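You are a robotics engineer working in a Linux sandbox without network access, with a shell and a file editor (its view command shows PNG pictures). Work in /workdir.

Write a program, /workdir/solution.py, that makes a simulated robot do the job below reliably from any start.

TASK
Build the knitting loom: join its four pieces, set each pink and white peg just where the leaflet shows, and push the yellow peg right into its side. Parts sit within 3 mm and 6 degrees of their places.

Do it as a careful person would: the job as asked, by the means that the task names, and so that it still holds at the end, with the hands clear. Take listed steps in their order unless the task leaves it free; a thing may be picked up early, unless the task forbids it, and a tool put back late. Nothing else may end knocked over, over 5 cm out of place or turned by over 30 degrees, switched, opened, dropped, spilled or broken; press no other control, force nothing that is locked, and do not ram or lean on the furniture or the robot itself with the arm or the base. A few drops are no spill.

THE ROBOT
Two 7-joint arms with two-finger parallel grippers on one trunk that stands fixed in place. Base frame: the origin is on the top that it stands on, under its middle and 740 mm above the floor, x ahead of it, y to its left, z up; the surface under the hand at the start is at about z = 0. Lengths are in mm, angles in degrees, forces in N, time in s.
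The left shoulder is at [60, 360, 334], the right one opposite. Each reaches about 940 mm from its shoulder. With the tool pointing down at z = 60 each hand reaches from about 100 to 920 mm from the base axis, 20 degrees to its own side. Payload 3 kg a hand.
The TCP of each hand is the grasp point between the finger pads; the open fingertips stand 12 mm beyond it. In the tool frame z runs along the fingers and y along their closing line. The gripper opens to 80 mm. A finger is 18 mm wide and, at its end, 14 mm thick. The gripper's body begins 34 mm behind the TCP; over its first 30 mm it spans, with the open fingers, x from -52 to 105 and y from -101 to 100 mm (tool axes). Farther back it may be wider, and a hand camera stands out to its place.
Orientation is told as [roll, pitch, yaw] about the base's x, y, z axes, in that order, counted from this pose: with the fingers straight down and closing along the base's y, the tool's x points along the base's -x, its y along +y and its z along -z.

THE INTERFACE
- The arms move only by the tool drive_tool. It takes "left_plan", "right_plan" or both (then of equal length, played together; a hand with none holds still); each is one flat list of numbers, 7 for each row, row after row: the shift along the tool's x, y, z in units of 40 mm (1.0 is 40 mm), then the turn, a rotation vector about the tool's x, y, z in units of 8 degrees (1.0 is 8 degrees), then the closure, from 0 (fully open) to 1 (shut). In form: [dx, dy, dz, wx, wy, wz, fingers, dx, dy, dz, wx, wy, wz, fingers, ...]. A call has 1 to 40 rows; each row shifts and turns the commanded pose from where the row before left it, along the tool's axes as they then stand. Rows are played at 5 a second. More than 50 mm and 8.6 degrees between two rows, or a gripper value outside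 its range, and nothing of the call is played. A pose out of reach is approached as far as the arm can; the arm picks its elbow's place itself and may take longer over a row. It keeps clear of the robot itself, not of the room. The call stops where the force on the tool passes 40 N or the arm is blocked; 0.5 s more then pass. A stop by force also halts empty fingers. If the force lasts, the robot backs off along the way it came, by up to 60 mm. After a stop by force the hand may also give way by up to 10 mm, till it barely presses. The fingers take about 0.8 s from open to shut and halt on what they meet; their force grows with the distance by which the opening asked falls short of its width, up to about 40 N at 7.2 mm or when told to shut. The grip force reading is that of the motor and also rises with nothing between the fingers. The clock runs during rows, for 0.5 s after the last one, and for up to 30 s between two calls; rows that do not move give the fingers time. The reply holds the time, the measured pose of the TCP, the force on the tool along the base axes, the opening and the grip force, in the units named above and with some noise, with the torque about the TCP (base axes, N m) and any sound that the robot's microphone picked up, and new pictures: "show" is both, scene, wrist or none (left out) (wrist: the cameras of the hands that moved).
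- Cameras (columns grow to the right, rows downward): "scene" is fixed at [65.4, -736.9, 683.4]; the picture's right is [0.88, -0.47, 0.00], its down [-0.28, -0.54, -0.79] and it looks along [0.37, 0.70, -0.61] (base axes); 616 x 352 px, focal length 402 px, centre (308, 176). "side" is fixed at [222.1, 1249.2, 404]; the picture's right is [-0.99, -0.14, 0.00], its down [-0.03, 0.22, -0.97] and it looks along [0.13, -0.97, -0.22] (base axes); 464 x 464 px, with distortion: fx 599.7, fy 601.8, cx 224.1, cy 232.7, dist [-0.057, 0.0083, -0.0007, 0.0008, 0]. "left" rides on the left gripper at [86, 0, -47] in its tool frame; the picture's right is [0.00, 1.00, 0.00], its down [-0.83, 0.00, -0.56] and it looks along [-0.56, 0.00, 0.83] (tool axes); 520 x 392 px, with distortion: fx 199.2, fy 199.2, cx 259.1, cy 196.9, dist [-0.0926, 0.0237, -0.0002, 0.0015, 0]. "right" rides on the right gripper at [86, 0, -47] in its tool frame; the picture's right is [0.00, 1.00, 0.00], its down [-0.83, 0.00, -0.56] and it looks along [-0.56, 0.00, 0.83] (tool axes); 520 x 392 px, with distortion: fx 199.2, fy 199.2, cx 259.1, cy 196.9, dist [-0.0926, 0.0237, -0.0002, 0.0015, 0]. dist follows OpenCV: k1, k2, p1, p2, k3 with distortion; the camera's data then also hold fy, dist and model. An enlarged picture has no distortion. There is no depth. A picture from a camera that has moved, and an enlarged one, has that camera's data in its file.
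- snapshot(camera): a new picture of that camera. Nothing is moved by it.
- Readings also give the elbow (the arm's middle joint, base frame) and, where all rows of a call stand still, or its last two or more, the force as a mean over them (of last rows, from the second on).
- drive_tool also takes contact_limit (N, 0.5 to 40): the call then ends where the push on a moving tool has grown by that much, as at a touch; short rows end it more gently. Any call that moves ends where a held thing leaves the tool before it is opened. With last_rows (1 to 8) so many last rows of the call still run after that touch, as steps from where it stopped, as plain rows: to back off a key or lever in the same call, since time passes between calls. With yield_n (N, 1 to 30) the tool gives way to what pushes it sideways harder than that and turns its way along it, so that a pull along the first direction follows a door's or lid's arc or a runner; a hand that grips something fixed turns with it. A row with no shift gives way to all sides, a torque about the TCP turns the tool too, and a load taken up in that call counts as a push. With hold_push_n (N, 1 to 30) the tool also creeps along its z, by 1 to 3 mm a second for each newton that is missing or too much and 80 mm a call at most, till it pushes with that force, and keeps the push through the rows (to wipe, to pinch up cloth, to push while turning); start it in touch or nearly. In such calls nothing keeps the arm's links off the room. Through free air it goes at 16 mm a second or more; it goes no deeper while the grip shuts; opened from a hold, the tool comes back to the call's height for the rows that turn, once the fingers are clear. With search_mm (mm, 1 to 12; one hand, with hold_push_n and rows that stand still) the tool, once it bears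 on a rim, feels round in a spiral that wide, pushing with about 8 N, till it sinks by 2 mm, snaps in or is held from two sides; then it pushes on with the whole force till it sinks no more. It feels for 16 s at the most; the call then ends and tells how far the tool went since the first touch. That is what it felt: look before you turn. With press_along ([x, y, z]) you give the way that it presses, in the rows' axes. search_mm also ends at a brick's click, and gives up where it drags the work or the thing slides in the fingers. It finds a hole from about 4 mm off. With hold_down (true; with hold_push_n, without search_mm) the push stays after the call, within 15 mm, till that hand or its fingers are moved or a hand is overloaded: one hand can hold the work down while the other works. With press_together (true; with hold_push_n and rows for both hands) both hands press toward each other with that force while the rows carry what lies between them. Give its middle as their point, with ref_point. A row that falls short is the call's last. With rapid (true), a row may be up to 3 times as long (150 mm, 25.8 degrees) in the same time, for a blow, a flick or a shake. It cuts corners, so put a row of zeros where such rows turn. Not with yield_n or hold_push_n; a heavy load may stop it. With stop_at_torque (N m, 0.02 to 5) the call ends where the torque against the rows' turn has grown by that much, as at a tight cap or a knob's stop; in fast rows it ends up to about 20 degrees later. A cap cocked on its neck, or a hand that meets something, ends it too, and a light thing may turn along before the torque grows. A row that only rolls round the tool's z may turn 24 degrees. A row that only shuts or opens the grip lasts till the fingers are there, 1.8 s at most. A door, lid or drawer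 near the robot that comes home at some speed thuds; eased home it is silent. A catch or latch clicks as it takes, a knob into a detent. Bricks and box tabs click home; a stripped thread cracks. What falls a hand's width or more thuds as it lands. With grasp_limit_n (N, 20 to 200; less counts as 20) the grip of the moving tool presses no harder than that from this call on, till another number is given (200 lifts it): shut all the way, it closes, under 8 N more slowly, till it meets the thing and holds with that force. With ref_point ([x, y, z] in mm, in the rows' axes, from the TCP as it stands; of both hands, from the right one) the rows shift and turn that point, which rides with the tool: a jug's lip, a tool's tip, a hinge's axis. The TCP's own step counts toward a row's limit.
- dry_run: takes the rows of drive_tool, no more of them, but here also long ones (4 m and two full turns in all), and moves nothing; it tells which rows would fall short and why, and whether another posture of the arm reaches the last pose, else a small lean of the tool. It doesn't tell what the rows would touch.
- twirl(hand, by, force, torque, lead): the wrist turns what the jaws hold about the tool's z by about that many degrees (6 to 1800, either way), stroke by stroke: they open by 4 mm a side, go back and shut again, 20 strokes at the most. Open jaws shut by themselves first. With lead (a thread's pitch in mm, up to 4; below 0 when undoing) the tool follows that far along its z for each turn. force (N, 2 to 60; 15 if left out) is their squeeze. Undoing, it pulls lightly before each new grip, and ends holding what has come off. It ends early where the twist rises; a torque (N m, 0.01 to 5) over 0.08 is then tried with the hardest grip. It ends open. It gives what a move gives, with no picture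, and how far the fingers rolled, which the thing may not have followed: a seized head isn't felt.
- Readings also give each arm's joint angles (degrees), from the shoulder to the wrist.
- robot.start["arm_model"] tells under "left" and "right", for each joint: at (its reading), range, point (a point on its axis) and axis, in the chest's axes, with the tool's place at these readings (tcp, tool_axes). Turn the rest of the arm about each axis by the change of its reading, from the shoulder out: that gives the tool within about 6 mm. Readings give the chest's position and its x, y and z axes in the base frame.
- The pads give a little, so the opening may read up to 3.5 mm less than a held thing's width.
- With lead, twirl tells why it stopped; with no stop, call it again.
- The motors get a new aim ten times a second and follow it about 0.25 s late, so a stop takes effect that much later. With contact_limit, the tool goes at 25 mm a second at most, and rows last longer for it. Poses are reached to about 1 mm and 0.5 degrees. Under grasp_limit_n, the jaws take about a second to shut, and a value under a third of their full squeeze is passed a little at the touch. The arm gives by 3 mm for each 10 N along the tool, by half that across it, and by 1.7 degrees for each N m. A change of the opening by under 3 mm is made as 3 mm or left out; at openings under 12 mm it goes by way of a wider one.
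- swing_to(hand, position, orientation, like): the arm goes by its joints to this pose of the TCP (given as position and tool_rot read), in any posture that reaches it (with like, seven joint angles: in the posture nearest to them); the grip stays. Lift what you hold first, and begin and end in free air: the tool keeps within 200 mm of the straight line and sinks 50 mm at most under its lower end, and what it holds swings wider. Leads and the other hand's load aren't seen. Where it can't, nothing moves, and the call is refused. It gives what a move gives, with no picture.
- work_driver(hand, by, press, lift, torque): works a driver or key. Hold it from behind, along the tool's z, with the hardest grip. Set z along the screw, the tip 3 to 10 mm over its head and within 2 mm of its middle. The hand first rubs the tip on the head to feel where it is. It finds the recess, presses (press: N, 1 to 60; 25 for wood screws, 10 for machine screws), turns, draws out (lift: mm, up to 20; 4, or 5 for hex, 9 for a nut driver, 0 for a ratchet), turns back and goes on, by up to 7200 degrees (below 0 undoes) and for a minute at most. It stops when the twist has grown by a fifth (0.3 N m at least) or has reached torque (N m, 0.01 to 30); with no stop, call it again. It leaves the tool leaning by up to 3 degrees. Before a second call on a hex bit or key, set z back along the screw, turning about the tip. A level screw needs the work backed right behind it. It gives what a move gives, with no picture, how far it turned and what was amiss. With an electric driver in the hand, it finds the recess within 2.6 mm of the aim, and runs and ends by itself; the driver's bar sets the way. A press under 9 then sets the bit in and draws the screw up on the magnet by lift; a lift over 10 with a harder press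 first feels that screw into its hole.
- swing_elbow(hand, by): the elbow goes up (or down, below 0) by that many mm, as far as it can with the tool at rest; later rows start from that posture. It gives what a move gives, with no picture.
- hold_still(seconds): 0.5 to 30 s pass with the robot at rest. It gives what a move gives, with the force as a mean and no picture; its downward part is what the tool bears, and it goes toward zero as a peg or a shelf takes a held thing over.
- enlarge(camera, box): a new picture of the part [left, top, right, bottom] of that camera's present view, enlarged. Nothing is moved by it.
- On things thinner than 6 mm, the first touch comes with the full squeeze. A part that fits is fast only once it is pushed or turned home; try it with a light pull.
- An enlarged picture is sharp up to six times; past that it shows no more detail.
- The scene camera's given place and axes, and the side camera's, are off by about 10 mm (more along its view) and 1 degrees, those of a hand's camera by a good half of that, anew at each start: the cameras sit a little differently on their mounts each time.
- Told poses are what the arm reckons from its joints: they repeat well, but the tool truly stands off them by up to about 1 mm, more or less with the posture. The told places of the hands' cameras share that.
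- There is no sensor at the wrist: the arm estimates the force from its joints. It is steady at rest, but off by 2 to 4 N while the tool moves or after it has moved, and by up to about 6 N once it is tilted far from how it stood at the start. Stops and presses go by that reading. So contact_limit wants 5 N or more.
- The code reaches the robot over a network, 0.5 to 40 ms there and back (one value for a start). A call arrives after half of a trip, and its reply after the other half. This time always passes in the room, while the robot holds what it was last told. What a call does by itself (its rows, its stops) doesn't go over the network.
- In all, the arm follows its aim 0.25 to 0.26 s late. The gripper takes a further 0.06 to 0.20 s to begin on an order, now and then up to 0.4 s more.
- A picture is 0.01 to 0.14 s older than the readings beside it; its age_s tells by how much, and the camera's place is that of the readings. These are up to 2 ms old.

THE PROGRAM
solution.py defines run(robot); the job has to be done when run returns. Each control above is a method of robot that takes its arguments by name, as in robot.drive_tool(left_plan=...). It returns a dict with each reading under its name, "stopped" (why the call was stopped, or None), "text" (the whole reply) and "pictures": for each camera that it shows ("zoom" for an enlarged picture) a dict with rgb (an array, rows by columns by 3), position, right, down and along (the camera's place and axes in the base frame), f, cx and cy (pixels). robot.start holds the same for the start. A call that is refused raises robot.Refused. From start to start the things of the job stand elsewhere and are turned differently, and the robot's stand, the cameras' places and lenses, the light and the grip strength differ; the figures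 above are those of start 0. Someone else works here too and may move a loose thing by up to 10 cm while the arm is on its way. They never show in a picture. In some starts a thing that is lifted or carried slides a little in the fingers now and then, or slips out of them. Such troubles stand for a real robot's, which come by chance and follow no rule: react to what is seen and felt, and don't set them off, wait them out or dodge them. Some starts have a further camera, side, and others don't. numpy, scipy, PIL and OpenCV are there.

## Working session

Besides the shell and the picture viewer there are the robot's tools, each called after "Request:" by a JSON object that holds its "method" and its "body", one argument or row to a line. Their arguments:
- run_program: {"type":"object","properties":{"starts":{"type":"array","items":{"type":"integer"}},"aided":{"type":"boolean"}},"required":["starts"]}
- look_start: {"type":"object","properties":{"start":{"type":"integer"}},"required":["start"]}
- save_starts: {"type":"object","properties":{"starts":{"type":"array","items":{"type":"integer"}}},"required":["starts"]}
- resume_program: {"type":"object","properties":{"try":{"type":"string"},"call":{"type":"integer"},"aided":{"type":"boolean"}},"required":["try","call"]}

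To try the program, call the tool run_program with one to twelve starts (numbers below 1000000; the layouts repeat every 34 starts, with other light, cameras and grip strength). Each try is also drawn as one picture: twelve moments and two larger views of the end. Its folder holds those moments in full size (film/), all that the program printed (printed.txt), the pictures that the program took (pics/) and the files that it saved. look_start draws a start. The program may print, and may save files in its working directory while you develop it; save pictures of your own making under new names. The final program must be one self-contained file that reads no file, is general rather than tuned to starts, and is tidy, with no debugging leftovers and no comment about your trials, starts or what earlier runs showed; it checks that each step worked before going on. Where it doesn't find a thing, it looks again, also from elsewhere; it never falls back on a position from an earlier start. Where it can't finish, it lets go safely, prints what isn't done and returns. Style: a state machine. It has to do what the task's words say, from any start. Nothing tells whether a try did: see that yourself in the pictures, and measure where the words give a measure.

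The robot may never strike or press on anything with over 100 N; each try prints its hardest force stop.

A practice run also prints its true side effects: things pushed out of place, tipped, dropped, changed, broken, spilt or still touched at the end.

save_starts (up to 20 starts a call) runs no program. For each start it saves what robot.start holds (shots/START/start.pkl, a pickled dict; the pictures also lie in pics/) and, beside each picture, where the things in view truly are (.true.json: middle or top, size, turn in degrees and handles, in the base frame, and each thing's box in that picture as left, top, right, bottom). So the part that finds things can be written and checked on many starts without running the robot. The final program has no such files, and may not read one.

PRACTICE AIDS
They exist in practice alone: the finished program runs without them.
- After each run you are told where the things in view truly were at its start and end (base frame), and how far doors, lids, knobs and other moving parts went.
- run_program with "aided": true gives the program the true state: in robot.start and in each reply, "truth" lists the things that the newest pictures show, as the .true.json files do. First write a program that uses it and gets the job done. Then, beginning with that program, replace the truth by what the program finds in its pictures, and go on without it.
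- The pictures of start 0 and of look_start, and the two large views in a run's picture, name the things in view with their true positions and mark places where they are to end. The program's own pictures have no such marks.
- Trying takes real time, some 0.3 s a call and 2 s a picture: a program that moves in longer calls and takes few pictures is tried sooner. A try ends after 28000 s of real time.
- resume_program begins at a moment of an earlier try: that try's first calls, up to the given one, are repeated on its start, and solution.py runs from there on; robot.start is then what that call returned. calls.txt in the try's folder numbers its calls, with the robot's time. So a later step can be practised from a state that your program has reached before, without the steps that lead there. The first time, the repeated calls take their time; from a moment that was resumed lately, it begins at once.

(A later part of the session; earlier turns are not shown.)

```bash
cd /workdir && cat src/20_vision.py
```

```text
# ---------------------------------------------------------------- the hand and its camera

MOUNT = frame(85.8, 0, -47.1, yaw=90, roll=-34.23)
OPEN = 80.0
BODY_BOXES = [((-18, 18), (-101, 101), (-48, -34)),
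              ((-24, 24), (-104, 104), (-100, -46)),
              ((-53, -28), (-14, 14), (-77, -45)),
              ((72, 100), (-14, 14), (-70, -47)),
              ((86, 110), (-14, 14), (-84, -58)),
              ((24, 80), (-8, 8), (-106, -66)),
              ((-48, 48), (-82, 82), (-150, -100))]


def finger_boxes(width):
    """Boxes in the tool's frame: for each finger its tip, its slanting middle and its root."""
    boxes = []
    for inner, outer, thick, heights in ((0, 14.5, 9, (-7, 12)), (7, 20, 10, (-14, -7)), (10, 26, 10.5, (-34, -14))):
        boxes += [((-thick, thick), sorted((side * (width / 2 + inner), side * (width / 2 + outer))), heights)
                  for side in (-1, 1)]
    return boxes


def hand_boxes(width):
    return finger_boxes(width) + BODY_BOXES


# Each colour is a product of tests on a pixel's tints (see View.tints), counted from the table's.
COLOURS = {
    "teal": lambda r, b, light: (ramp(-r, 0.1, 0.3), ramp(b + 0.25 * r, 0.1, 0)),
    "purple": lambda r, b, light: (ramp(b, 0.04, 0.16), ramp(r, 0.08, 0.24), ramp(b - 0.45 * r, -0.08, 0)),
    "pink": lambda r, b, light: (ramp(r, 0.28, 0.55), ramp(b - 0.3 * r, -0.42, -0.3), ramp(b - 0.45 * r, 0, -0.08)),
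    "yellow": lambda r, b, light: (ramp(-b - 1.5 * r, 0.05, 0.3), ramp(-b, 0.4, 0.7), ramp(r, 0.05, 0.15)),
    "wood": lambda r, b, light: (ramp(r - b - 0.2 * np.clip(light, -0.8, 0), 0.4, 0.53), ramp(-b, 0.14, 0.22),
                                 ramp(-b - 1.5 * r, 0.25, 0.1)),
    "white": lambda r, b, light: (ramp(r - b + 0.4 * np.clip(light, 0, 0.3), 0.06, 0.22),
                                  ramp(r - b - 0.2 * np.clip(light, -0.8, 0), 0.53, 0.4),
                                  ramp(np.abs(r + b), 0.2, 0.12), ramp(light, -1.0, -0.7)),
    "table": lambda r, b, light: (ramp(r - b, 0.16, 0.1), ramp(np.hypot(r, b), 0.17, 0.11), ramp(light, -1.1, -0.9)),
    "black": lambda r, b, light: (ramp(light, 0.1, -0.9),),
}


class Camera:
    """What is learnt about a hand's camera: its error on the mount and how it renders the table."""

    def __init__(self):
        self.error = np.eye(4)
        self.table = np.zeros(3)


class View:
    """One enlarged, and so undistorted, picture of a hand's camera."""

    def __init__(self, picture, camera, width, robot_balls=()):
        self.camera = camera
        self.width = width
        self.robot_balls = np.reshape(robot_balls, (-1, 4))
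        self.rgb = np.asarray(picture["rgb"])
        self.focal = float(picture["f"])
        self.centre = np.array([picture["cx"], picture["cy"]], float) - 0.5
        self.size = np.array(self.rgb.shape[1::-1])
        u, _, v = np.linalg.svd(np.c_[picture["right"], picture["down"], picture["along"]])
        self.told = np.eye(4)
        self.told[:3, :3], self.told[:3, 3] = u @ v, picture["position"]
        self.tool = self.told @ inv(MOUNT)
        self.maps = {}

    @property
    def pose(self):
        return self.told @ self.camera.error

    @property
    def eye(self):
        return self.pose[:3, 3]

    @property
    def matrix(self):
        lens = np.array([[self.focal, 0, self.centre[0]], [0, self.focal, self.centre[1]], [0, 0, 1]])
        return lens @ inv(self.pose)[:3]

    def project(self, points, pose=None):
        seen = carry(inv(self.pose if pose is None else pose), points)
        return seen[..., :2] / np.maximum(seen[..., 2:], 1) * self.focal + self.centre

    def contains(self, pixels, margin=1.0):
        return ((pixels >= margin) & (pixels <= self.size - 1 - margin)).all(-1)

    def scale(self, point):
        """Pixels per mm at a point."""
        return self.focal / max(carry(inv(self.pose), point)[2], 20)

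    def fill(self, mask, points, value):
        """Paints the convex outline of some points into a mask."""
        cv2.fillConvexPoly(mask, cv2.convexHull(np.int32(np.round(self.project(points)))), value)

    def behind_robot(self, points):
        """Which points have an arm or this camera's own hand in front of them."""
        middles, radii = self.robot_balls[:, :3] - self.eye, self.robot_balls[:, 3]
        rays = points - self.eye
        grazing = np.sqrt(np.maximum((middles ** 2).sum(1) - radii ** 2, 1))
        arms = rays @ middles.T > np.outer(np.linalg.norm(rays, axis=1), grazing)
        boxes = np.array(finger_boxes(self.width) + BODY_BOXES[:2], float) + [-1.2, 1.2]
        eye = carry(inv(self.tool), self.eye)
        low, high = ((boxes[..., k] - eye) / (rays @ self.tool[:3, :3] + 1e-9)[:, None] for k in (0, 1))
        enter, leave = np.minimum(low, high).max(2), np.maximum(low, high).min(2)
        return arms.any(1) | ((enter < leave) & (enter > 0) & (enter < 1)).any(1)

    @cached_property
    def clear(self):
        """1 where the picture shows the room, 0 where the robot is in the way."""
        pixels = np.mgrid[:self.size[0]:4, :self.size[1]:4].T + 1.5
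        rays = np.dstack([(pixels - self.centre) / self.focal, np.ones(pixels.shape[:2])])
        blocked = self.behind_robot(carry(self.pose, 1000 * rays.reshape(-1, 3))).reshape(pixels.shape[:2])
        return cv2.resize(np.float32(~blocked), tuple(map(int, self.size)), interpolation=cv2.INTER_NEAREST)

    def shows(self, points):
        seen = self.contains(self.project(points), 3)
        if seen.any():
            seen[seen] = ~self.behind_robot(points[seen])
        return seen

    @cached_property
    def smooth(self):
        return cv2.GaussianBlur(np.float32(self.rgb), (0, 0), 0.8)

    @property
    def tints(self):
        """Logarithms of red over green, blue over green, and green."""
        red, green, blue = cv2.split(np.log(self.smooth + 4))
        return np.dstack([red - green, blue - green, green])

    def likeness(self, colour):
        """For each pixel, from 0 to 1, how well it matches a colour."""
        if colour not in self.maps:
            tints = cv2.split(np.float32(self.tints - self.camera.table))
            self.maps[colour] = np.float32(math.prod(COLOURS[colour](*tints)))
        return self.maps[colour]

    def sample(self, image, pixels):
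        if not len(pixels):
            return np.zeros(pixels.shape[:-1] + image.shape[2:], np.float32)
        grid = np.float32(pixels).reshape(len(pixels), -1, 2)
        values = cv2.remap(image, grid, None, cv2.INTER_LINEAR, borderMode=cv2.BORDER_REPLICATE)
        return values.reshape(pixels.shape[:-1] + image.shape[2:])

    def share(self, colour, points):
        """How much of the colour is seen at these points; None if most of them are out of sight."""
        seen = self.shows(points)
        if seen.mean() < 0.5:
            return None
        return float(self.sample(self.likeness(colour), self.project(points[seen])).mean())


# ---------------------------------------------------------------- fitting shapes to pictures

@dataclass
class Matches:
    """Edge points of a shape, the pixels where they were found, and the edges' normals in the picture."""
    view: View
    points: np.ndarray
    pixels: np.ndarray
    normals: np.ndarray
    sought: int

    def misses(self, pose, camera_pose=None):
        return ((self.view.project(carry(pose, self.points), camera_pose) - self.pixels) * self.normals).sum(1)


def peak_offsets(strength, offsets):
    """For each row the place of its highest value, between the samples, and that value."""
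    rows = np.arange(len(strength))
    best = np.clip(strength.argmax(1), 1, len(offsets) - 2)
    before, peak, after = (strength[rows, best + k] for k in (-1, 0, 1))
    nudge = np.clip((before - after) / np.minimum(2 * (before - 2 * peak + after), -1e-9), -1, 1)
    return offsets[best] + nudge * (offsets[1] - offsets[0]), np.where((peak >= before) & (peak >= after), peak, 0)


def in_sight(view, points, others):
    seen = view.shows(points)
    seen[seen] = ~hidden(points[seen], view.eye, others)
    return seen


def visible_contour(view, shape, pose, others=()):
    contour = shape.contour(carry(inv(pose), view.eye))
    return contour.select(in_sight(view, carry(pose, contour.points), others))


def match_edges(view, contour, pose, colours, reach):
    """Looks for a contour's edges within `reach` pixels: from afar by colour, close by by contrast."""
    coarse = reach > 3
    if coarse:
        contour = contour.select(contour.kinds != Contour.CREASE)
    if not len(contour.points):
        return Matches(view, contour.points, np.zeros((0, 2)), np.zeros((0, 2)), 0)
    pixels = view.project(carry(pose, contour.points))
    along, outward = (view.project(carry(pose, contour.points + 0.1 * d)) - pixels
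                      for d in (contour.tangents, contour.outward))
    normals = along[:, ::-1] * [1, -1] / (np.linalg.norm(along, axis=1, keepdims=True) + 1e-9)
    normals *= np.sign((normals * outward).sum(1))[:, None]

    step, side = (0.5, 4) if coarse else (0.25, 4)
    count = math.ceil(reach / step)
    offsets = np.arange(-count, count + 1) * step
    line = pixels[:, None] + (np.arange(-count - side, count + side + 1) * step)[:, None] * normals[:, None]
    own = sum(view.sample(view.likeness(colour), line) for colour in colours)
    rgb = view.sample(view.smooth, line)
    inner, outer = slice(0, -2 * side), slice(2 * side, None)
    change = rgb[:, inner] - rgb[:, outer]
    darker = change.mean(2) / (rgb[:, inner].mean(2) + 10)
    is_hole = (contour.kinds == Contour.HOLE)[:, None]
    if coarse:
        strength = np.where(is_hole, 1.2 * darker * own[:, inner], own[:, inner] - own[:, outer])
        found, peak = peak_offsets(strength * (1 - 0.4 * (offsets / reach) ** 2), offsets)
        good = peak > 0.22
    else:
        strength = np.linalg.norm(change, axis=2) + np.linalg.norm(change - change.mean(2, keepdims=True), axis=2)
        strength[is_hole & (darker < 0)] = 0
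        found, peak = peak_offsets(strength * (1 - 0.15 * (offsets / reach) ** 2), offsets)
        good = (peak > 9) & (own[:, :side + 1].max(1) > 0.3)
    return Matches(view, contour.points[good], (pixels + found[:, None] * normals)[good], normals[good], len(good))


@dataclass
class Fit:
    pose: np.ndarray
    quality: float
    matches: list = field(default_factory=list)


def solve_pose(matches, pose, guess, pivot, slack, tolerance):
    """Gauss-Newton on the edge misses, held to the guess by `slack` (mm and degrees about the pivot)."""
    for _ in range(4):
        offset = untwist(inv(guess @ pivot) @ pose @ pivot)
        normal, pull = np.diag(1 / np.square(slack)), -offset / np.square(slack)
        nudges = [pose @ pivot @ twist(0.05 * axis) @ inv(pivot) for axis in np.eye(6)]
        for match in matches:
            if len(match.points):
                misses = match.misses(pose)
                slopes = np.column_stack([(match.misses(nudge) - misses) / 0.05 for nudge in nudges])
                weights = min(1, 40 / len(misses)) / (tolerance ** 2 + misses ** 2 * (1 + (misses / tolerance) ** 2 / 9))
                normal = normal + slopes.T @ (slopes * weights[:, None])
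                pull = pull - slopes.T @ (misses * weights)
        pose = pose @ pivot @ twist(np.linalg.solve(normal, pull)) @ inv(pivot)
    return pose


def fit_shape(shape, colours, guess, views, slack, reach, others=(), axes=np.eye(4)):
    """Fits a shape that is within `reach` mm of the guess and perhaps behind some others.

    The slack counts along the given axes.  The quality is the share of the shape's edges that agree.
    """
    middle = carry(guess, shape.middle)
    pivot = inv(guess) @ shifted(axes, middle - axes[:3, 3])
    views = [view for view in views if view.shows(carry(guess, shape.bounds)).mean() > 0.1]
    pose, matches = guess, []
    if views:
        scales = np.array([view.scale(middle) for view in views])
        spans = [reach] * (2 if reach > 9 else 1)
        while spans[-1] * scales.max() > 5:
            spans.append(spans[-1] * 0.6)
        for reaches in [np.maximum(span * scales, 3.5) for span in spans] + [[2.5] * len(views), [1.8] * len(views)]:
            matches = [match_edges(view, visible_contour(view, shape, pose, others), pose, colours, pixels)
                       for view, pixels in zip(views, reaches)]
            pose = solve_pose(matches, pose, guess, pivot, np.asarray(slack, float), max(0.35, max(reaches) / 6))
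    agreeing = sum((np.abs(match.misses(pose)) < 0.9).sum() for match in matches)
    return Fit(pose, agreeing / max(sum(match.sought for match in matches), 25), matches)
```

```bash
cd /workdir && cat src/30_finding.py
```

```text
# ---------------------------------------------------------------- finding things

ON_TABLE = (6, 6, 0.7, 0.4, 0.4, 8)
WORK_AREA = ((10, 690), (-1020, 640))
STOCK = {(BAR, "purple"): 1, (BAR, "teal"): 1, (BEND, "teal"): 2, (RACK, "wood"): 2,
         (PEG, "pink"): 7, (PEG, "white"): 7, (PEG, "yellow"): 1}


class Plan:
    """Pictures laid over one another on level planes.  Maps are indexed [y, x]."""

    def __init__(self, views, area, cell=2.0):
        self.views = views
        self.cell = cell
        self.origin = np.array(area, float)[:, 0]
        self.size = tuple(int(span / cell) for span in np.ptp(area, axis=1))

    def lay(self, view, image, z):
        plane = [[self.cell, 0, self.origin[0]], [0, self.cell, self.origin[1]], [0, 0, z], [0, 0, 1]]
        return cv2.warpPerspective(image, view.matrix @ plane, self.size, flags=cv2.WARP_INVERSE_MAP | cv2.INTER_LINEAR)

    def evidence(self, colour, heights):
        """How much of a colour the pictures show at these heights over each cell."""
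        shown, weight = (sum(self.lay(view, image(view), z) for view in self.views for z in heights)
                         for image in (lambda view: view.likeness(colour) * view.clear, lambda view: view.clear))
        return shown / np.maximum(weight, 0.6 * len(heights))

    def places(self, rows, columns):
        return self.origin + self.cell * np.c_[columns, rows]

    def spot(self, evidence, outline, yaws, least, count, band=(3, 8)):
        """Poses at which an outline is filled with evidence and a band round it isn't, the best first."""
        half = math.ceil((np.linalg.norm(outline, axis=1).max() + band[1]) / self.cell)
        scores = []
        for yaw in yaws:
            inside = np.zeros((2 * half + 1,) * 2, np.uint8)
            corners = np.array(outline) @ frame(yaw=yaw)[:2, :2].T / self.cell + half
            cv2.fillPoly(inside, [np.int32(np.round(corners * 16))], 1, shift=4)
            away = cv2.distanceTransform(1 - inside, cv2.DIST_L2, 5) * self.cell
            ring = (away >= band[0]) & (away <= band[1])
            kernel = np.float32(inside / inside.sum() - ring / ring.sum())
            scores.append(cv2.filter2D(evidence, -1, kernel, borderType=cv2.BORDER_CONSTANT))
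        best, places = np.max(scores, 0), []
        while len(places) < count and best.max() > least:
            row, column = map(int, np.unravel_index(best.argmax(), best.shape))
            yaw = yaws[np.argmax([score[row, column] for score in scores])]
            places.append(frame(*self.places(row, column)[0], 0, yaw))
            cv2.circle(best, (column, row), max(4, half // 3), 0, -1)
        return places


def fit_each(thing, views, reach, others=()):
    """Fits a thing in each of the views that show enough of it."""
    fits = [fit_shape(thing.shape, [thing.colour], thing.pose, [view], (6, 6, 3, 0.8, 0.8, 5), reach, others)
            for view in views]
    return [fit for fit in fits if sum(match.sought for match in fit.matches) > 80]


def confirm_flat(guess, views, others=()):
    """The piece or rack that lies near a guessed one, and how well it fits."""
    fit = fit_shape(guess.shape, [guess.colour], guess.pose, views, ON_TABLE, 14, others)
    thing = replace(guess, pose=levelled(fit.pose))
    return thing, np.mean([fit.quality for fit in fit_each(thing, views, 14, others)] or [0])


def find_flats(plan, former=()):
    """The pieces and the racks.  The places of former things are tried besides those that the colours suggest."""
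    candidates = [confirm_flat(thing, plan.views, neighbours(thing, former))
                  for thing in former if thing.shape in (BAR, BEND, RACK)]
    for (shape, colour), count in STOCK.items():
        if shape is not PEG:
            yaws = np.arange(0, 360 if shape is BEND else 180, 7.5)
            evidence = plan.evidence(colour, [shape.height * 0.7])
            candidates += [confirm_flat(Thing(shape, colour, place @ frame(*-shape.middle[:2])), plan.views)
                           for place in plan.spot(evidence, shape.outline - shape.middle[:2], yaws, 0.4, count + 3)]
    found = []
    for thing, quality in sorted(candidates, key=lambda candidate: -candidate[1]):
        face = carry(thing.pose, np.c_[thing.shape.face, np.zeros(len(thing.shape.face))])
        if (quality > 0.55 and len(of_kind(found, thing.shape, thing.colour)) < STOCK[thing.shape, thing.colour]
                and all(other.shape.covers(carry(inv(other.pose), face)).mean() < 0.2 for other in found)):
            found.append(thing)
    return found


def neighbours(thing, things):
    """The things that are near enough to hide a part of a thing."""
    span = np.ptp(thing.shape.box[:2], axis=1).max() / 2
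    return [other for other in things if other is not thing
            and norm(other.place[:2] - thing.place[:2]) < span + (80 if other.shape is PEG else 140)]


def of_kind(things, shape, colour):
    return [thing for thing in things if thing.shape is shape and thing.colour == colour]


def lying_pose(place, cradled=False):
    """A peg that lies with its middle at this place and its head toward the place's x."""
    height, slope = (15.7, 0) if cradled else (6.5, 2.3)
    return place @ frame(z=height, pitch=90 - slope) @ frame(z=-PEG_LENGTH / 2)


def covered(place, things):
    """Whether a rack or a piece lies at this place."""
    return any(thing.shape in (RACK, BAR, BEND) and thing.shape.covers(carry(inv(thing.pose), place[:3, 3]))
               for thing in things)


def overlap(peg, other):
    return other.shape is PEG and np.linalg.norm(peg.balls()[:, None, :3] - other.balls()[:, :3], axis=2).min() < 7


def peg_colouring(views, colour, pose, others):
    """How much of its colour is seen along a peg, to its left and to its right: a row for each point in sight."""
    axis = carry(pose, np.outer([20, 28, 35, 41, 45, 48, 50], [0, 0, 1]))
    rows = []
    for view in views:
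        across = np.cross(pose[:3, 2], axis[-1] - view.eye)
        points = axis[in_sight(view, axis, others)][:, None] + np.outer([0, -11, 11], across / norm(across))
        rows.append(view.sample(view.likeness(colour), view.project(points)))
    return np.vstack(rows)


def peg_score(fit, shades):
    """From 0 to 1: how well a peg's edges fit, and how clearly its colour stands out on both sides."""
    return (fit.quality + shades[:, 0].mean() - shades[:, 1:].mean(0).max()) / 2 if len(shades) > 2 else 0.0


def peg_guesses(plan, colour, things):
    """Poses at which a peg of this colour may lie or stand, each with its uncertainty."""
    guesses = []
    for cradled in (False, True) if colour == "yellow" else (False,):
        evidence = plan.evidence(colour, [lying_pose(np.eye(4), cradled)[2, 3]])
        guesses += [(lying_pose(place @ frame(yaw=turn) @ frame(-3), cradled), 6)
                    for place in plan.spot(evidence, rectangle(46, 8), np.arange(0, 180, 10), 0.3, 8)
                    if not covered(place, things) for turn in (0, 180)]
    if colour == "yellow":
        return guesses + [(bar.pose @ SIDE_HOLE @ frame(z=-PEG_TIP), 3) for bar in of_kind(things, BAR, "purple")]
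    standing = plan.spot(plan.evidence(colour, [34, 42, 49]), arc(3.5, 0, 330, 12), [0], 0.16, 18, (6, 11))
    return (guesses + [(place, 6) for place in standing if not covered(place, things)]
            + [(host.pose @ seat, 3) for host in things if host.shape is not PEG for seat in host.shape.peg_seats])


def find_pegs(plan, colour, things):
    """The pegs of one colour, standing or lying, that aren't among the things; the surest first."""
    candidates = []
    for guess, reach in peg_guesses(plan, colour, things):
        near = neighbours(Thing(PEG, colour, guess), things)
        fit = fit_shape(PEG, [colour], guess, plan.views, ON_TABLE, reach, near)
        shades = peg_colouring(plan.views, colour, fit.pose, near)
        candidates.append((peg_score(fit, shades), Thing(PEG, colour, fit.pose), len(shades), near))
    found = []
    for score, peg, shown, near in sorted(candidates, key=lambda candidate: -candidate[0]):
        if (score > 0.56 and not any(overlap(peg, other) for other in near + found)
                and len(peg_colouring(plan.views, colour, peg.pose, near + found)) > 0.45 * shown):
            found.append(peg)
    return found[:STOCK[PEG, colour]]


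def on_cradle(peg):
    """Whether the yellow peg is neither on the table nor in the purple bar."""
    return peg.place[2] > 13.5


def cradle_under(peg):
    return Thing(CRADLE, "wood", frame(*carry(peg.pose, [0, 0, 29])[:2], 0, heading(peg.pose[:3, 2])))


def side_hole_contrast(view, bar_pose):
    """How much the place of the side hole differs from the wall beside it; near 0 on the plain side."""
    patch = np.mgrid[-7:7.1:0.5, -7:7.1:0.5, :1].reshape(3, -1).T

    def roughness(along):
        light = view.sample(view.tints[..., 2], view.project(carry(bar_pose @ frame(along) @ SIDE_HOLE, patch)))
        light = cv2.GaussianBlur(light.reshape(29, 29), (0, 0), 1.5).ravel()
        shading = np.c_[patch[:, :2], patch[:, 0] ** 2, np.ones(len(patch))]
        return np.std(light - shading @ np.linalg.lstsq(shading, light, rcond=None)[0])

    return roughness(0) - min(roughness(-19), roughness(19))


class Clutter:
    """Whatever else stands on the table, carved out of the space in which the pictures don't show the table."""
    CELL = 6.0
    LEAFLET_SLOPE = math.tan(math.radians(61))

    def __init__(self, views, things):
        plan = Plan(views, ((-60, 900), (-1200, 900)), self.CELL)
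        bare, known = [], []
        for view in views:
            bare.append(cv2.erode(np.float32(view.likeness("table") > 0.5) * view.clear, np.ones((3, 3))))
            mask = np.zeros(view.clear.shape, np.uint8)
            for thing in things:
                view.fill(mask, thing.bounds, 1)
            known.append(cv2.dilate(mask, np.ones((13, 13))))

        def count(masks, z):
            return sum(plan.lay(view, np.float32(mask), z) for view, mask in zip(views, masks))

        free = count(bare, 0) > 0.3
        self.outline = self._table_outline(plan, free)
        self.wall = self._far_edge()
        cells = plan.places(*np.indices(free.shape).reshape(2, -1))
        on_table = (outside(cells, self.outline) < -self.CELL).reshape(free.shape)
        unexplained = count([view.clear * (1 - mask) for view, mask in zip(views, known)], 0) > 0.5
        solid = cv2.morphologyEx(np.uint8(on_table & unexplained & ~free), cv2.MORPH_OPEN, np.ones((2, 2)))
        heights, rising = np.zeros(free.shape), solid > 0
        for z in range(15, 301, 15):
            heights[rising] = z
            rising &= count(bare, z) < 0.3
        self._slope_leaflets(solid, heights, (cells @ self.wall[:2] - self.wall[2]).reshape(free.shape))
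        self.balls = self._stack(plan, heights)

    @staticmethod
    def _table_outline(plan, free):
        _, labels, stats, _ = cv2.connectedComponentsWithStats(cv2.morphologyEx(np.uint8(free), cv2.MORPH_OPEN,
                                                                                np.ones((3, 3))))
        cells = plan.places(*np.nonzero(labels == 1 + stats[1:, cv2.CC_STAT_AREA].argmax()))
        return cv2.approxPolyDP(cv2.convexHull(np.float32(cells)), 6, True)[:, 0]

    def _far_edge(self):
        """The wall behind the table, as its normal and its distance from the origin."""
        normals = (np.roll(self.outline, -1, 0) - self.outline)[:, ::-1] * [1, -1]
        longest = np.argmax(normals[:, 0] * (normals[:, 0] > 2 * np.abs(normals[:, 1])))
        normal = normals[longest] / norm(normals[longest])
        return np.r_[normal, self.outline[longest] @ normal]

    def _slope_leaflets(self, solid, heights, depth):
        """A wide thing that reaches back to the wall is a leaflet, and leans back."""
        count, labels = cv2.connectedComponents(cv2.morphologyEx(solid, cv2.MORPH_CLOSE, np.ones((3, 3))))
        for label in range(1, count):
            part = labels == label
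            if part.sum() * self.CELL ** 2 > 40000 and depth[part].max() > -60:
                heights[part] = np.minimum(self.LEAFLET_SLOPE * (depth[part] - depth[part].min() + self.CELL), 265)

    def _stack(self, plan, heights):
        lowest_near = cv2.erode(heights, np.ones((3, 3)))
        rows, columns = np.nonzero(heights)
        balls = [(*place, z, self.CELL / 2) for place, row, column in zip(plan.places(rows, columns), rows, columns)
                 for z in np.arange(heights[row, column], lowest_near[row, column] - 1, -14)]
        return np.array(balls).reshape(-1, 4)


# ---------------------------------------------------------------- calibrating the cameras

PAD_CORNERS = np.array([(8.8, 9.7, 10.1), (11.85, 7.73, -6.2), (-6.3, 7.43, -6.47)])


def pad_contour(width):
    """The edges of the black finger pads, in the tool's frame."""
    tip, near, far = PAD_CORNERS + [0, width / 2, 0]
    inward = np.array([0, -5, 0])
    edges = [(tip + inward, tip), (tip, near), (near, far), (far, far + inward)]
    points = np.vstack([np.linspace(a, b, 10)[1:-1] for a, b in edges])
    tangents = np.repeat([(b - a) / norm(b - a) for a, b in edges], 8, axis=0)
    outward = np.repeat([(0, 0, 1), (0, 1, 0), (0, 1, 0), (-1, 0, 0)], 8, axis=0)
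    both = [np.vstack([part, part * [1, -1, 1]]) for part in (points, tangents, outward)]
    return Contour(*both, np.full(64, Contour.SKYLINE))


def match_pads(view, reach):
    contour = pad_contour(view.width)
    contour = contour.select(view.contains(view.project(carry(view.tool, contour.points)), 8))
    return match_edges(view, contour, view.tool, ["black"], reach)


def learn_table_colour(camera, views):
    grid = np.c_[np.mgrid[150:450:10, -700:400:10].reshape(2, -1).T, np.zeros(3300)]
    tints = [view.sample(view.tints, pixels[view.contains(pixels)]) for view in views for pixels in [view.project(grid)]]
    camera.table = np.median(np.vstack(tints), axis=0)


def find_pads(camera, views):
    """Tries out shifts of the camera on its mount until the pads are where they belong."""
    shifts = np.mgrid[-15:15.1:1.5, -15:15.1:1.5, -35:35.1:2.5].reshape(3, -1).T
    scores = np.zeros(len(shifts))
    for view in views:
        contour = pad_contour(view.width)
        for sign in (1, -1):
            points = carry(view.tool, (contour.points - 1.5 * sign * contour.outward)[::2])
            points = points[view.contains(view.project(points, view.told))]
            if len(points):
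                pixels = view.project(points - (shifts @ view.told[:3, :3].T)[:, None], view.told)
                scores += sign * view.sample(view.likeness("black"), pixels).sum(1)
    camera.error = frame(*shifts[scores.argmax()])


def adjust(cameras, pads, sightings):
    """Finds the cameras' errors and the things' places that agree best with all the matched edges."""
    def settle(values):
        for camera, six in zip(cameras, values[:6 * len(cameras)].reshape(-1, 6)):
            camera.error = twist(six)
        for (thing, _), (x, y, yaw) in zip(sightings, values[6 * len(cameras):].reshape(-1, 3)):
            thing.pose = frame(x, y, 0, yaw)

    def weighed(match, pose, spread):
        return match.misses(pose) / (match.view.scale(pose[:3, 3]) * spread * math.sqrt(len(match.points) / 4 + 1))

    def misses(values):
        settle(values)
        return np.concatenate([values[:6 * len(cameras)] / slack]
                              + [weighed(match, match.view.tool, 0.15) for match in pads]
                              + [weighed(match, thing.pose, 0.7) for thing, fits in sightings
                                 for fit in fits for match in fit.matches])

    tilt = 0.6 if sightings else 0.02
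    slack = np.tile([6, 6, 15, tilt, tilt, 0.6], len(cameras))
    start = [untwist(camera.error) for camera in cameras]
    start += [[*thing.pose[:2, 3], yaw_of(thing.pose)] for thing, _ in sightings]
    settle(least_squares(misses, np.concatenate(start), loss="soft_l1", f_scale=0.5, max_nfev=15).x)


def calibrate_on_fingers(views):
    cameras = list({id(view.camera): view.camera for view in views}.values())
    for camera in cameras:
        own = [view for view in views if view.camera is camera]
        learn_table_colour(camera, own)
        find_pads(camera, own)
    for reach in (8, 5, 2.5):
        adjust(cameras, [match_pads(view, reach) for view in views], [])


def calibrate_on_things(views, things):
    cameras = list({id(view.camera): view.camera for view in views}.values())
    pads = [match_pads(view, 2.5) for view in views]
    for reach in (14, 4):
        adjust(cameras, pads, [(thing, fit_each(thing, views, reach)) for thing in things])
```

```bash
cd /workdir && cat src/40_arms.py src/50_world.py src/55_loom.py
```

```text
# ---------------------------------------------------------------- moving the arms

class Trouble(Exception):
    """A step did not go as it should."""


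class Rig:
    """The robot's controls, its latest readings and its two arms."""

    def __init__(self, robot):
        self.robot = robot
        self.readings = dict(robot.start)
        self.arms = [Arm(self, "right", -1), Arm(self, "left", 1)]

    def call(self, control, **arguments):
        try:
            reply = getattr(self.robot, control)(**arguments)
        except self.robot.Refused as refusal:
            raise Trouble(f"{control} was refused: {refusal}") from None
        if control != "dry_run":
            self.readings.update(reply)
        return reply


class Arm:
    """One arm with its hand and camera.

    A stance is a tool pose told from the arm's base: bearing, radius, height, yaw from the bearing, pitch, roll.
    The drift takes a pose as the latest picture has it to the same pose as the arm's readings have it.
    """
    SHOULDER_HEIGHT = 334.0
    PARKING = -45
    TILES = ([30, 0, 270, 181], [250, 0, 490, 181], [30, 160, 270, 341], [250, 160, 490, 341])

    def __init__(self, rig, name, side):
        self.rig = rig
        self.name = name
        self.side = side
        self.base = np.add(rig.readings["arm_model"][name]["point"][0], rig.readings["chest position"]) * [1, 1, 0]
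        self.lens = {key: rig.readings["pictures"][name].get(key) for key in ("f", "cx", "cy", "dist")}
        self.camera = Camera()
        self.closure = 0.0
        self.drift = np.eye(4)
        self.parked = False

    def reading(self, name):
        return np.array(self.rig.readings[f"{self.name}_{name}"], float)

    @property
    def pose(self):
        roll, pitch, yaw = self.reading("tool_rot")
        return frame(*self.reading("position"), yaw, pitch, roll) @ FINGERS_DOWN

    @property
    def width(self):
        return float(self.reading("gripper_width"))

    @property
    def force(self):
        return self.reading("wrist_force")

    @property
    def other(self):
        return next(arm for arm in self.rig.arms if arm is not self)

    def stance(self, pose):
        offset = pose[:3, 3] - self.base
        turn = (pose @ FINGERS_DOWN)[:3, :3]
        yaw = wrap(yaw_of(turn) - heading(offset) + 45 * self.side) - 45 * self.side
        return np.array([heading(offset), norm(offset[:2]), offset[2], yaw,
                         -math.degrees(math.asin(turn[2, 0])), heading(turn[2, :0:-1])])

    def pose_at(self, stance):
        bearing, radius, z, yaw, pitch, roll = stance
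        place = carry(frame(*self.base, bearing), [radius, 0, z])
        return frame(*place, bearing + yaw, pitch, roll) @ FINGERS_DOWN

    def spare_reach(self, pose):
        """How far the pose is from the limits of the elbow, in mm, and of the wrist's roll, in degrees."""
        bearing, _, _, yaw, _, _ = self.stance(pose)
        seen = frame(yaw=-bearing) @ shifted(pose, -self.base - [0, 0, self.SHOULDER_HEIGHT])
        outward = np.array([-seen[2, 2], 0, seen[0, 2]])
        span = norm(seen[:3, 3] - 207 * seen[:3, 2] - 88 * outward / norm(outward))
        return min(span - 216, 700 - span, 105 - self.side * yaw, 195 + self.side * yaw)

    def balls(self, with_hand):
        """Balls that cover the base and the upper arm, and perhaps the rest of the arm."""
        joints = [self.base, self.base + [0, 0, self.SHOULDER_HEIGHT], self.reading("elbow")]
        if with_hand:
            joints += list(carry(self.pose, [[0, 0, -260], [0, 0, -60]]))
        return np.array([[*(self.base - [85, 0, 0]), 108]]
                        + [[*point, 85] for a, b in zip(joints, joints[1:]) for point in np.linspace(a, b, 7)])

    def rows(self, poses, step=40.0, turn=8.0):
        """Rows along straight lines from the present pose through the poses; None stands for a row of rest."""
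        here, rows = self.pose, []
        for pose in poses:
            six = np.zeros(6) if pose is None else untwist(inv(here) @ pose)
            count = max(1, math.ceil(norm(six[:3]) / step), math.ceil(norm(six[3:]) / turn))
            shift, spin = six[:3] / count, six[3:] / count
            for _ in range(count):
                rows.append([*(shift / 40), *(spin / 8), self.closure])
                shift = shift @ twist([0, 0, 0, *spin])[:3, :3]
            here = here if pose is None else pose
        return rows

    def play(self, rows, **options):
        """Plays rows; tells why they were stopped, or None."""
        self.parked = False
        for first in range(0, len(rows), 40):
            plan = {f"{self.name}_plan": [float(value) for row in rows[first:first + 40] for value in row]}
            stopped = self.rig.call("drive_tool", **plan, **options)["stopped"]
            if stopped:
                return stopped
        return None

    def try_move(self, *poses, step=40.0, turn=8.0, **options):
        return self.play(self.rows(poses, step, turn), **options)

    def move(self, *poses, **options):
        """Moves through the poses and makes sure that the hand arrives."""
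        stopped = self.try_move(*poses, **options)
        miss = untwist(inv(self.pose) @ next(pose for pose in poses[::-1] if pose is not None))
        if stopped or norm(miss[:3]) > 8 or norm(miss[3:]) > 4:
            raise Trouble(f"the {self.name} hand did not arrive: {stopped or 'out of reach'}")

    def can_follow(self, poses):
        """Whether the robot says that the hand can go through these poses from where it is."""
        poses = [pose for pose in poses if pose is not None]
        rows = self.rows([poses[k] for k in np.unique(np.linspace(0, len(poses) - 1, 40).round().astype(int))],
                         math.inf, math.inf)
        if np.linalg.norm(np.array(rows)[:, 3:6], axis=1).sum() * 8 > 715:
            return False
        reply = self.rig.call("dry_run", **{f"{self.name}_plan": [float(value) for row in rows for value in row]})
        return not any("fall short" in key for key in reply)

    def grip(self, width, **options):
        self.closure = 1 - width / OPEN
        self.try_move(None, **options)

    def perch(self, bearing):
        """Swings the camera high over the table, into a relaxed posture; the bearing counts toward the middle."""
        yaw = -self.side * bearing
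        tool = self.pose_at([yaw, 320, 470, 0, 25, 0]) @ frame(*-MOUNT[:3, 3])
        stopped = self.rig.call("swing_to", hand=self.name, position=tool[:3, 3].tolist(), orientation=[0, 25, yaw],
                                like=[bearing, 0, 0, 110, 0, 100, 0])["stopped"]
        if stopped:
            raise Trouble(f"the {self.name} arm was stopped: {stopped}")
        self.parked = bearing == self.PARKING

    def picture(self, box):
        reply = self.rig.call("enlarge", camera=self.name, box=[float(edge) for edge in box])
        view = View(reply["pictures"]["zoom"], self.camera, self.width,
                    np.vstack([self.balls(False), self.other.balls(True)]))
        self.drift = self.pose @ inv(view.tool)
        return view

    def tiles(self):
        return [self.picture(box) for box in self.TILES]

    def look(self, points):
        """An enlarged picture that shows these points as far as the camera does."""
        seen = carry(inv(self.pose @ MOUNT @ self.camera.error), points)
        rays = np.clip(seen[:, :2] / np.maximum(seen[:, 2:], 10), -1.5, 1.5)
        squares = (rays ** 2).sum(1, keepdims=True)
        k1, k2 = (0, 0) if self.lens["dist"] is None else self.lens["dist"][:2]
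        pixels = [self.lens["cx"], self.lens["cy"]] + self.lens["f"] * rays * (1 + k1 * squares + k2 * squares ** 2)
        size = np.array([520.0, 392.0])
        low, high = np.clip(pixels.min(0) - 6, 0, size), np.clip(pixels.max(0) + 6, 0, size)
        half = size / 2 * np.clip(((high - low) / size).max(), 1 / 6, 0.95)
        middle = np.clip((low + high) / 2, half, size - half)
        return self.picture(np.r_[middle - half, middle + half])
# ---------------------------------------------------------------- keeping clear

WRIST_BOX = ((-55, 55), (-55, 55), (-300, -150))
TRUNK_BALLS = np.array([[-5, 0, z, 70] for z in range(0, 701, 35)], float)
FLOOR = np.mgrid[60:640:15, -930:660:15].reshape(2, -1).T.astype(float)


def lowest_points(pose, boxes):
    boxes = np.asarray(boxes, float)
    return carry(pose, boxes.mean(2))[:, 2] - np.ptp(boxes, axis=2) @ np.abs(pose[2, :3]) / 2


class Room:
    """The obstacles at one moment, and the questions that a plan asks about them."""
    CELL = 4.0
    CORNER = np.array([-200.0, -1200.0])

    def __init__(self, clutter, things, arms):
        self.wall, self.table = clutter.wall, clutter.outline
        self.large = np.vstack([TRUNK_BALLS] + [arm.balls(False)[:8] for arm in arms])
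        self.small = np.vstack([clutter.balls] + [thing.balls() for thing in things])
        self.tree = cKDTree(self.small[:, :3])

    def gap(self, pose, boxes, limit):
        """The least distance, up to the limit, from boxes at this pose to an obstacle."""
        boxes = np.asarray(boxes, float)
        middles, sizes = carry(pose, boxes.mean(2)), np.ptp(boxes, axis=2)
        spans = np.linalg.norm(sizes, axis=1) / 2 + limit + 8
        near = set().union(*self.tree.query_ball_point(middles, spans, return_sorted=False))
        balls = np.vstack([self.large, self.small[list(near)]])
        to_balls = box_distance(carry(inv(pose), balls[:, :3]), boxes) - balls[:, 3:]
        to_wall = self.wall[2] - middles[:, :2] @ self.wall[:2] - sizes @ np.abs(self.wall[:2] @ pose[:2, :3]) / 2
        return min(limit, to_balls.min(), to_wall.min() - 10)

    def hand_gap(self, pose, width, limit):
        boxes = hand_boxes(width) + [WRIST_BOX]
        lowest = lowest_points(pose, boxes)
        return -1.0 if lowest[:6].min() < 0.5 or lowest[6:].min() < 6 else self.gap(pose, boxes, limit)

    def sight_gap(self, point, eye):
        """How closely the line of sight to a point passes an obstacle."""
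        line = point + np.outer(np.arange(20, 90, 6), (eye - point) / norm(eye - point))
        distances, nearest = self.tree.query(line)
        return (distances - self.small[nearest, 3]).min()

    def free_space(self, places, above=-1.0):
        """For places on the table, the distance to its edge or to an obstacle that rises above a height."""
        free = np.zeros((550, 275), np.uint8)
        cv2.fillPoly(free, [np.int32((self.table - self.CORNER) / self.CELL)], 1)
        if above > 0:
            free[:, :int((self.wall[2] - self.CORNER[0]) / self.CELL)] = 1
        balls = np.vstack([self.large, self.small])
        balls = balls[balls[:, 2] + balls[:, 3] > above]
        for column, row, radius in np.unique(np.int32(np.round(np.c_[balls[:, :2] - self.CORNER, balls[:, 3]]
                                                               / self.CELL)), axis=0).tolist():
            cv2.circle(free, (column, row), radius, 0, -1)
        cells = np.clip(np.int32(np.round((places - self.CORNER) / self.CELL)), 0, np.array(free.shape[::-1]) - 1)
        return cv2.distanceTransform(free, cv2.DIST_L2, 5)[cells[..., 1], cells[..., 0]] * self.CELL

    def route(self, arm, start, goal, width, load=None):
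        """Poses that lead up, round the arm's base and down to the goal; None if there is no clear way.

        A load is a shape and its pose in the hand.  Everything passes above the height of a peg.
        """
        def hang(pose):
            lowest = lowest_points(pose, hand_boxes(width)).min()
            return pose[2, 3] - (min(lowest, carry(pose @ load[1], load[0].bounds)[:, 2].min()) if load else lowest)

        def clear(pose):
            return (self.hand_gap(pose, width, 16) >= 16
                    and (load is None or self.gap(pose @ load[1], [load[0].box], 12) >= 12))

        first, last = arm.stance(start), arm.stance(goal)
        least = max(hang(start), hang(goal))
        for height, radius in itertools.product((least + 85, least + 160, 300), (None, 420, 340)):
            high = [np.r_[stance[:2], max(stance[2], height), stance[3:]] for stance in (first, last)]
            corners = high if radius is None else [high[0], *(np.r_[s[0], radius, s[2:]] for s in high), high[1]]
            way = [arm.pose_at(corners[0])]
            for a, b in zip(corners, corners[1:]):
                span = np.abs(b - a) * [math.radians(max(a[1], b[1])) / 110, 1 / 110, 1 / 110, 1 / 24, 1 / 24, 1 / 24]
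                count = math.ceil(max(span.max(), abs(b[0] - a[0] + b[3] - a[3]) / 24, 1e-3))
                way += [arm.pose_at(stance) for stance in np.linspace(a, b, count + 1)[1:]]
            if all(arm.spare_reach(pose) > -3 for pose in way[1:]) and all(clear(pose) for pose in way[1:-1]):
                return [way[0], None, *way[1:], None, goal]
        return None
# ---------------------------------------------------------------- the loom

# The loom's frame is in its middle, on the table, with the purple bar at -y and its side hole facing -y.
# As on the leaflet, the pegs alternate all the way round, with a white one in the middle of the purple bar.
PIECES = {"purple bar": frame(y=-50), "right bend": frame(57.5), "left bend": frame(-57.5, yaw=180),
          "teal bar": frame(y=50)}
BENDS = {"right bend": -1, "left bend": 1}
HOLES = ([("purple bar", k) for k in range(3)] + [("right bend", k) for k in range(4)]
         + [("teal bar", k) for k in (2, 1, 0)] + [("left bend", k) for k in range(4)])
PEG_SEATS = {f"{('pink', 'white')[number % 2]} peg {number // 2 + 1}": hole for number, hole in enumerate(HOLES)}
YELLOW = "yellow peg"
KINDS = {"purple bar": (BAR, "purple"), "right bend": (BEND, "teal"), "left bend": (BEND, "teal"),
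         "teal bar": (BAR, "teal"), **{seat: (PEG, seat.split()[0]) for seat in [*PEG_SEATS, YELLOW]}}
STEPS = [["purple bar"], list(BENDS), ["teal bar"], *([seat for seat in PEG_SEATS if seat.startswith(colour)]
                                                      for colour in ("pink", "white")), [YELLOW]]
SEATED = 2.5
NEARLY_SEATED = 9.0


def open_socket(bend, seat):
    """The middle of the socket of a seated bend that takes the teal bar."""
    return carry(bend.pose, [5, -50 * BENDS[seat], 0])


@dataclass
class Berth:
    """A place for a thing.  The thing goes in along its own -z, by `depth`, at the mouths given in its frame."""
    seat: str
    hosts: list
    offset: np.ndarray
    depth: float = 0.0
    mouths: tuple = ((0, 0, 0),)

    @property
    def pose(self):
        if len(self.hosts) == 2:
            right, left = map(open_socket, self.hosts, BENDS)
            span = right - left
            slope = math.degrees(math.asin(span[2] / norm(span)))
            return frame(*(right + left) / 2, heading(span), -slope) @ self.offset
        return self.hosts[0].pose @ self.offset if self.hosts else self.offset

    def turned(self, turn):
        return replace(self, offset=self.offset @ turn)


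class Loom:
    """The site and the things that sit in their seats so far."""

    def __init__(self, site=None):
        self.site = site
        self.parts = {}

    @property
    def pieces(self):
        return [self.parts[seat] for seat in PIECES if seat in self.parts]

    def berth(self, seat):
        """The berth of a seat, or None while the pieces that form it are missing."""
        if seat == "purple bar":
            return Berth(seat, [], self.site @ PIECES[seat])
        needs = list(BENDS) if seat == "teal bar" else [PEG_SEATS[seat][0] if seat in PEG_SEATS else "purple bar"]
        if any(piece not in self.parts for piece in needs):
            return None
        hosts = [self.parts[piece] for piece in needs]
        if seat == "teal bar":
            return Berth(seat, hosts, np.eye(4), HEIGHT, ((62, 0, 0), (-62, 0, 0)))
        if seat in BENDS:
            return Berth(seat, hosts, inv(PIECES["purple bar"]) @ PIECES[seat], HEIGHT, ((5, 50 * BENDS[seat], 0),))
        if seat == YELLOW:
            return Berth(seat, hosts, SIDE_HOLE @ frame(z=-PEG_TIP), PEG_TIP)
        return Berth(seat, hosts, hosts[0].shape.peg_seats[PEG_SEATS[seat][1]], PEG_TIP)

    def misfit(self, seat, thing):
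        """How far, in mm, a thing is from its seat."""
        berth = self.berth(seat)
        if thing.shape is PEG:
            return max(norm(carry(thing.pose, [0, 0, z]) - carry(berth.pose, [0, 0, z])) for z in (PEG_TIP, 35))
        return min(np.linalg.norm(thing.bounds - carry(berth.pose @ turn, thing.shape.bounds), axis=1).max()
                   for turn in symmetries(thing))

    def take(self, seat, thing):
        """Records a thing as seated; the teal bar's frame is turned to agree with the loom's."""
        if seat == "teal bar" and thing.pose[:3, 0] @ self.berth(seat).pose[:3, 0] < 0:
            thing.pose = thing.pose @ frame(yaw=180)
        self.parts[seat] = thing

    def settle(self):
        """Lets the site and the seated pegs follow the pieces."""
        if self.parts:
            self.site = levelled(self.parts["purple bar"].pose) @ inv(PIECES["purple bar"])
        for seat in set(self.parts) - set(PIECES):
            self.parts[seat].pose = self.berth(seat).pose

    @classmethod
    def recognised(cls, things, purple):
        """The loom formed by a purple bar and whatever else sits at or near its seat."""
        loom = cls()
        loom.parts["purple bar"] = purple
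        for seat in list(KINDS)[1:]:
            for thing in of_kind(things, *KINDS[seat]) if loom.berth(seat) else []:
                if seat not in loom.parts and loom.misfit(seat, thing) < NEARLY_SEATED:
                    loom.take(seat, thing)
        loom.settle()
        return loom

    @classmethod
    def finished(cls, site):
        """How the loom would stand at a site."""
        loom = cls(site)
        for seat, kind in KINDS.items():
            loom.parts[seat] = Thing(*kind, loom.berth(seat).pose)
        return loom


def symmetries(thing):
    """The turns that leave a thing looking the same."""
    if thing.shape is PEG and thing.upright:
        return [frame(yaw=yaw) for yaw in range(0, 360, 15)]
    return [frame(), frame(yaw=180)] if (thing.shape, thing.colour) == (BAR, "teal") else [frame()]
```

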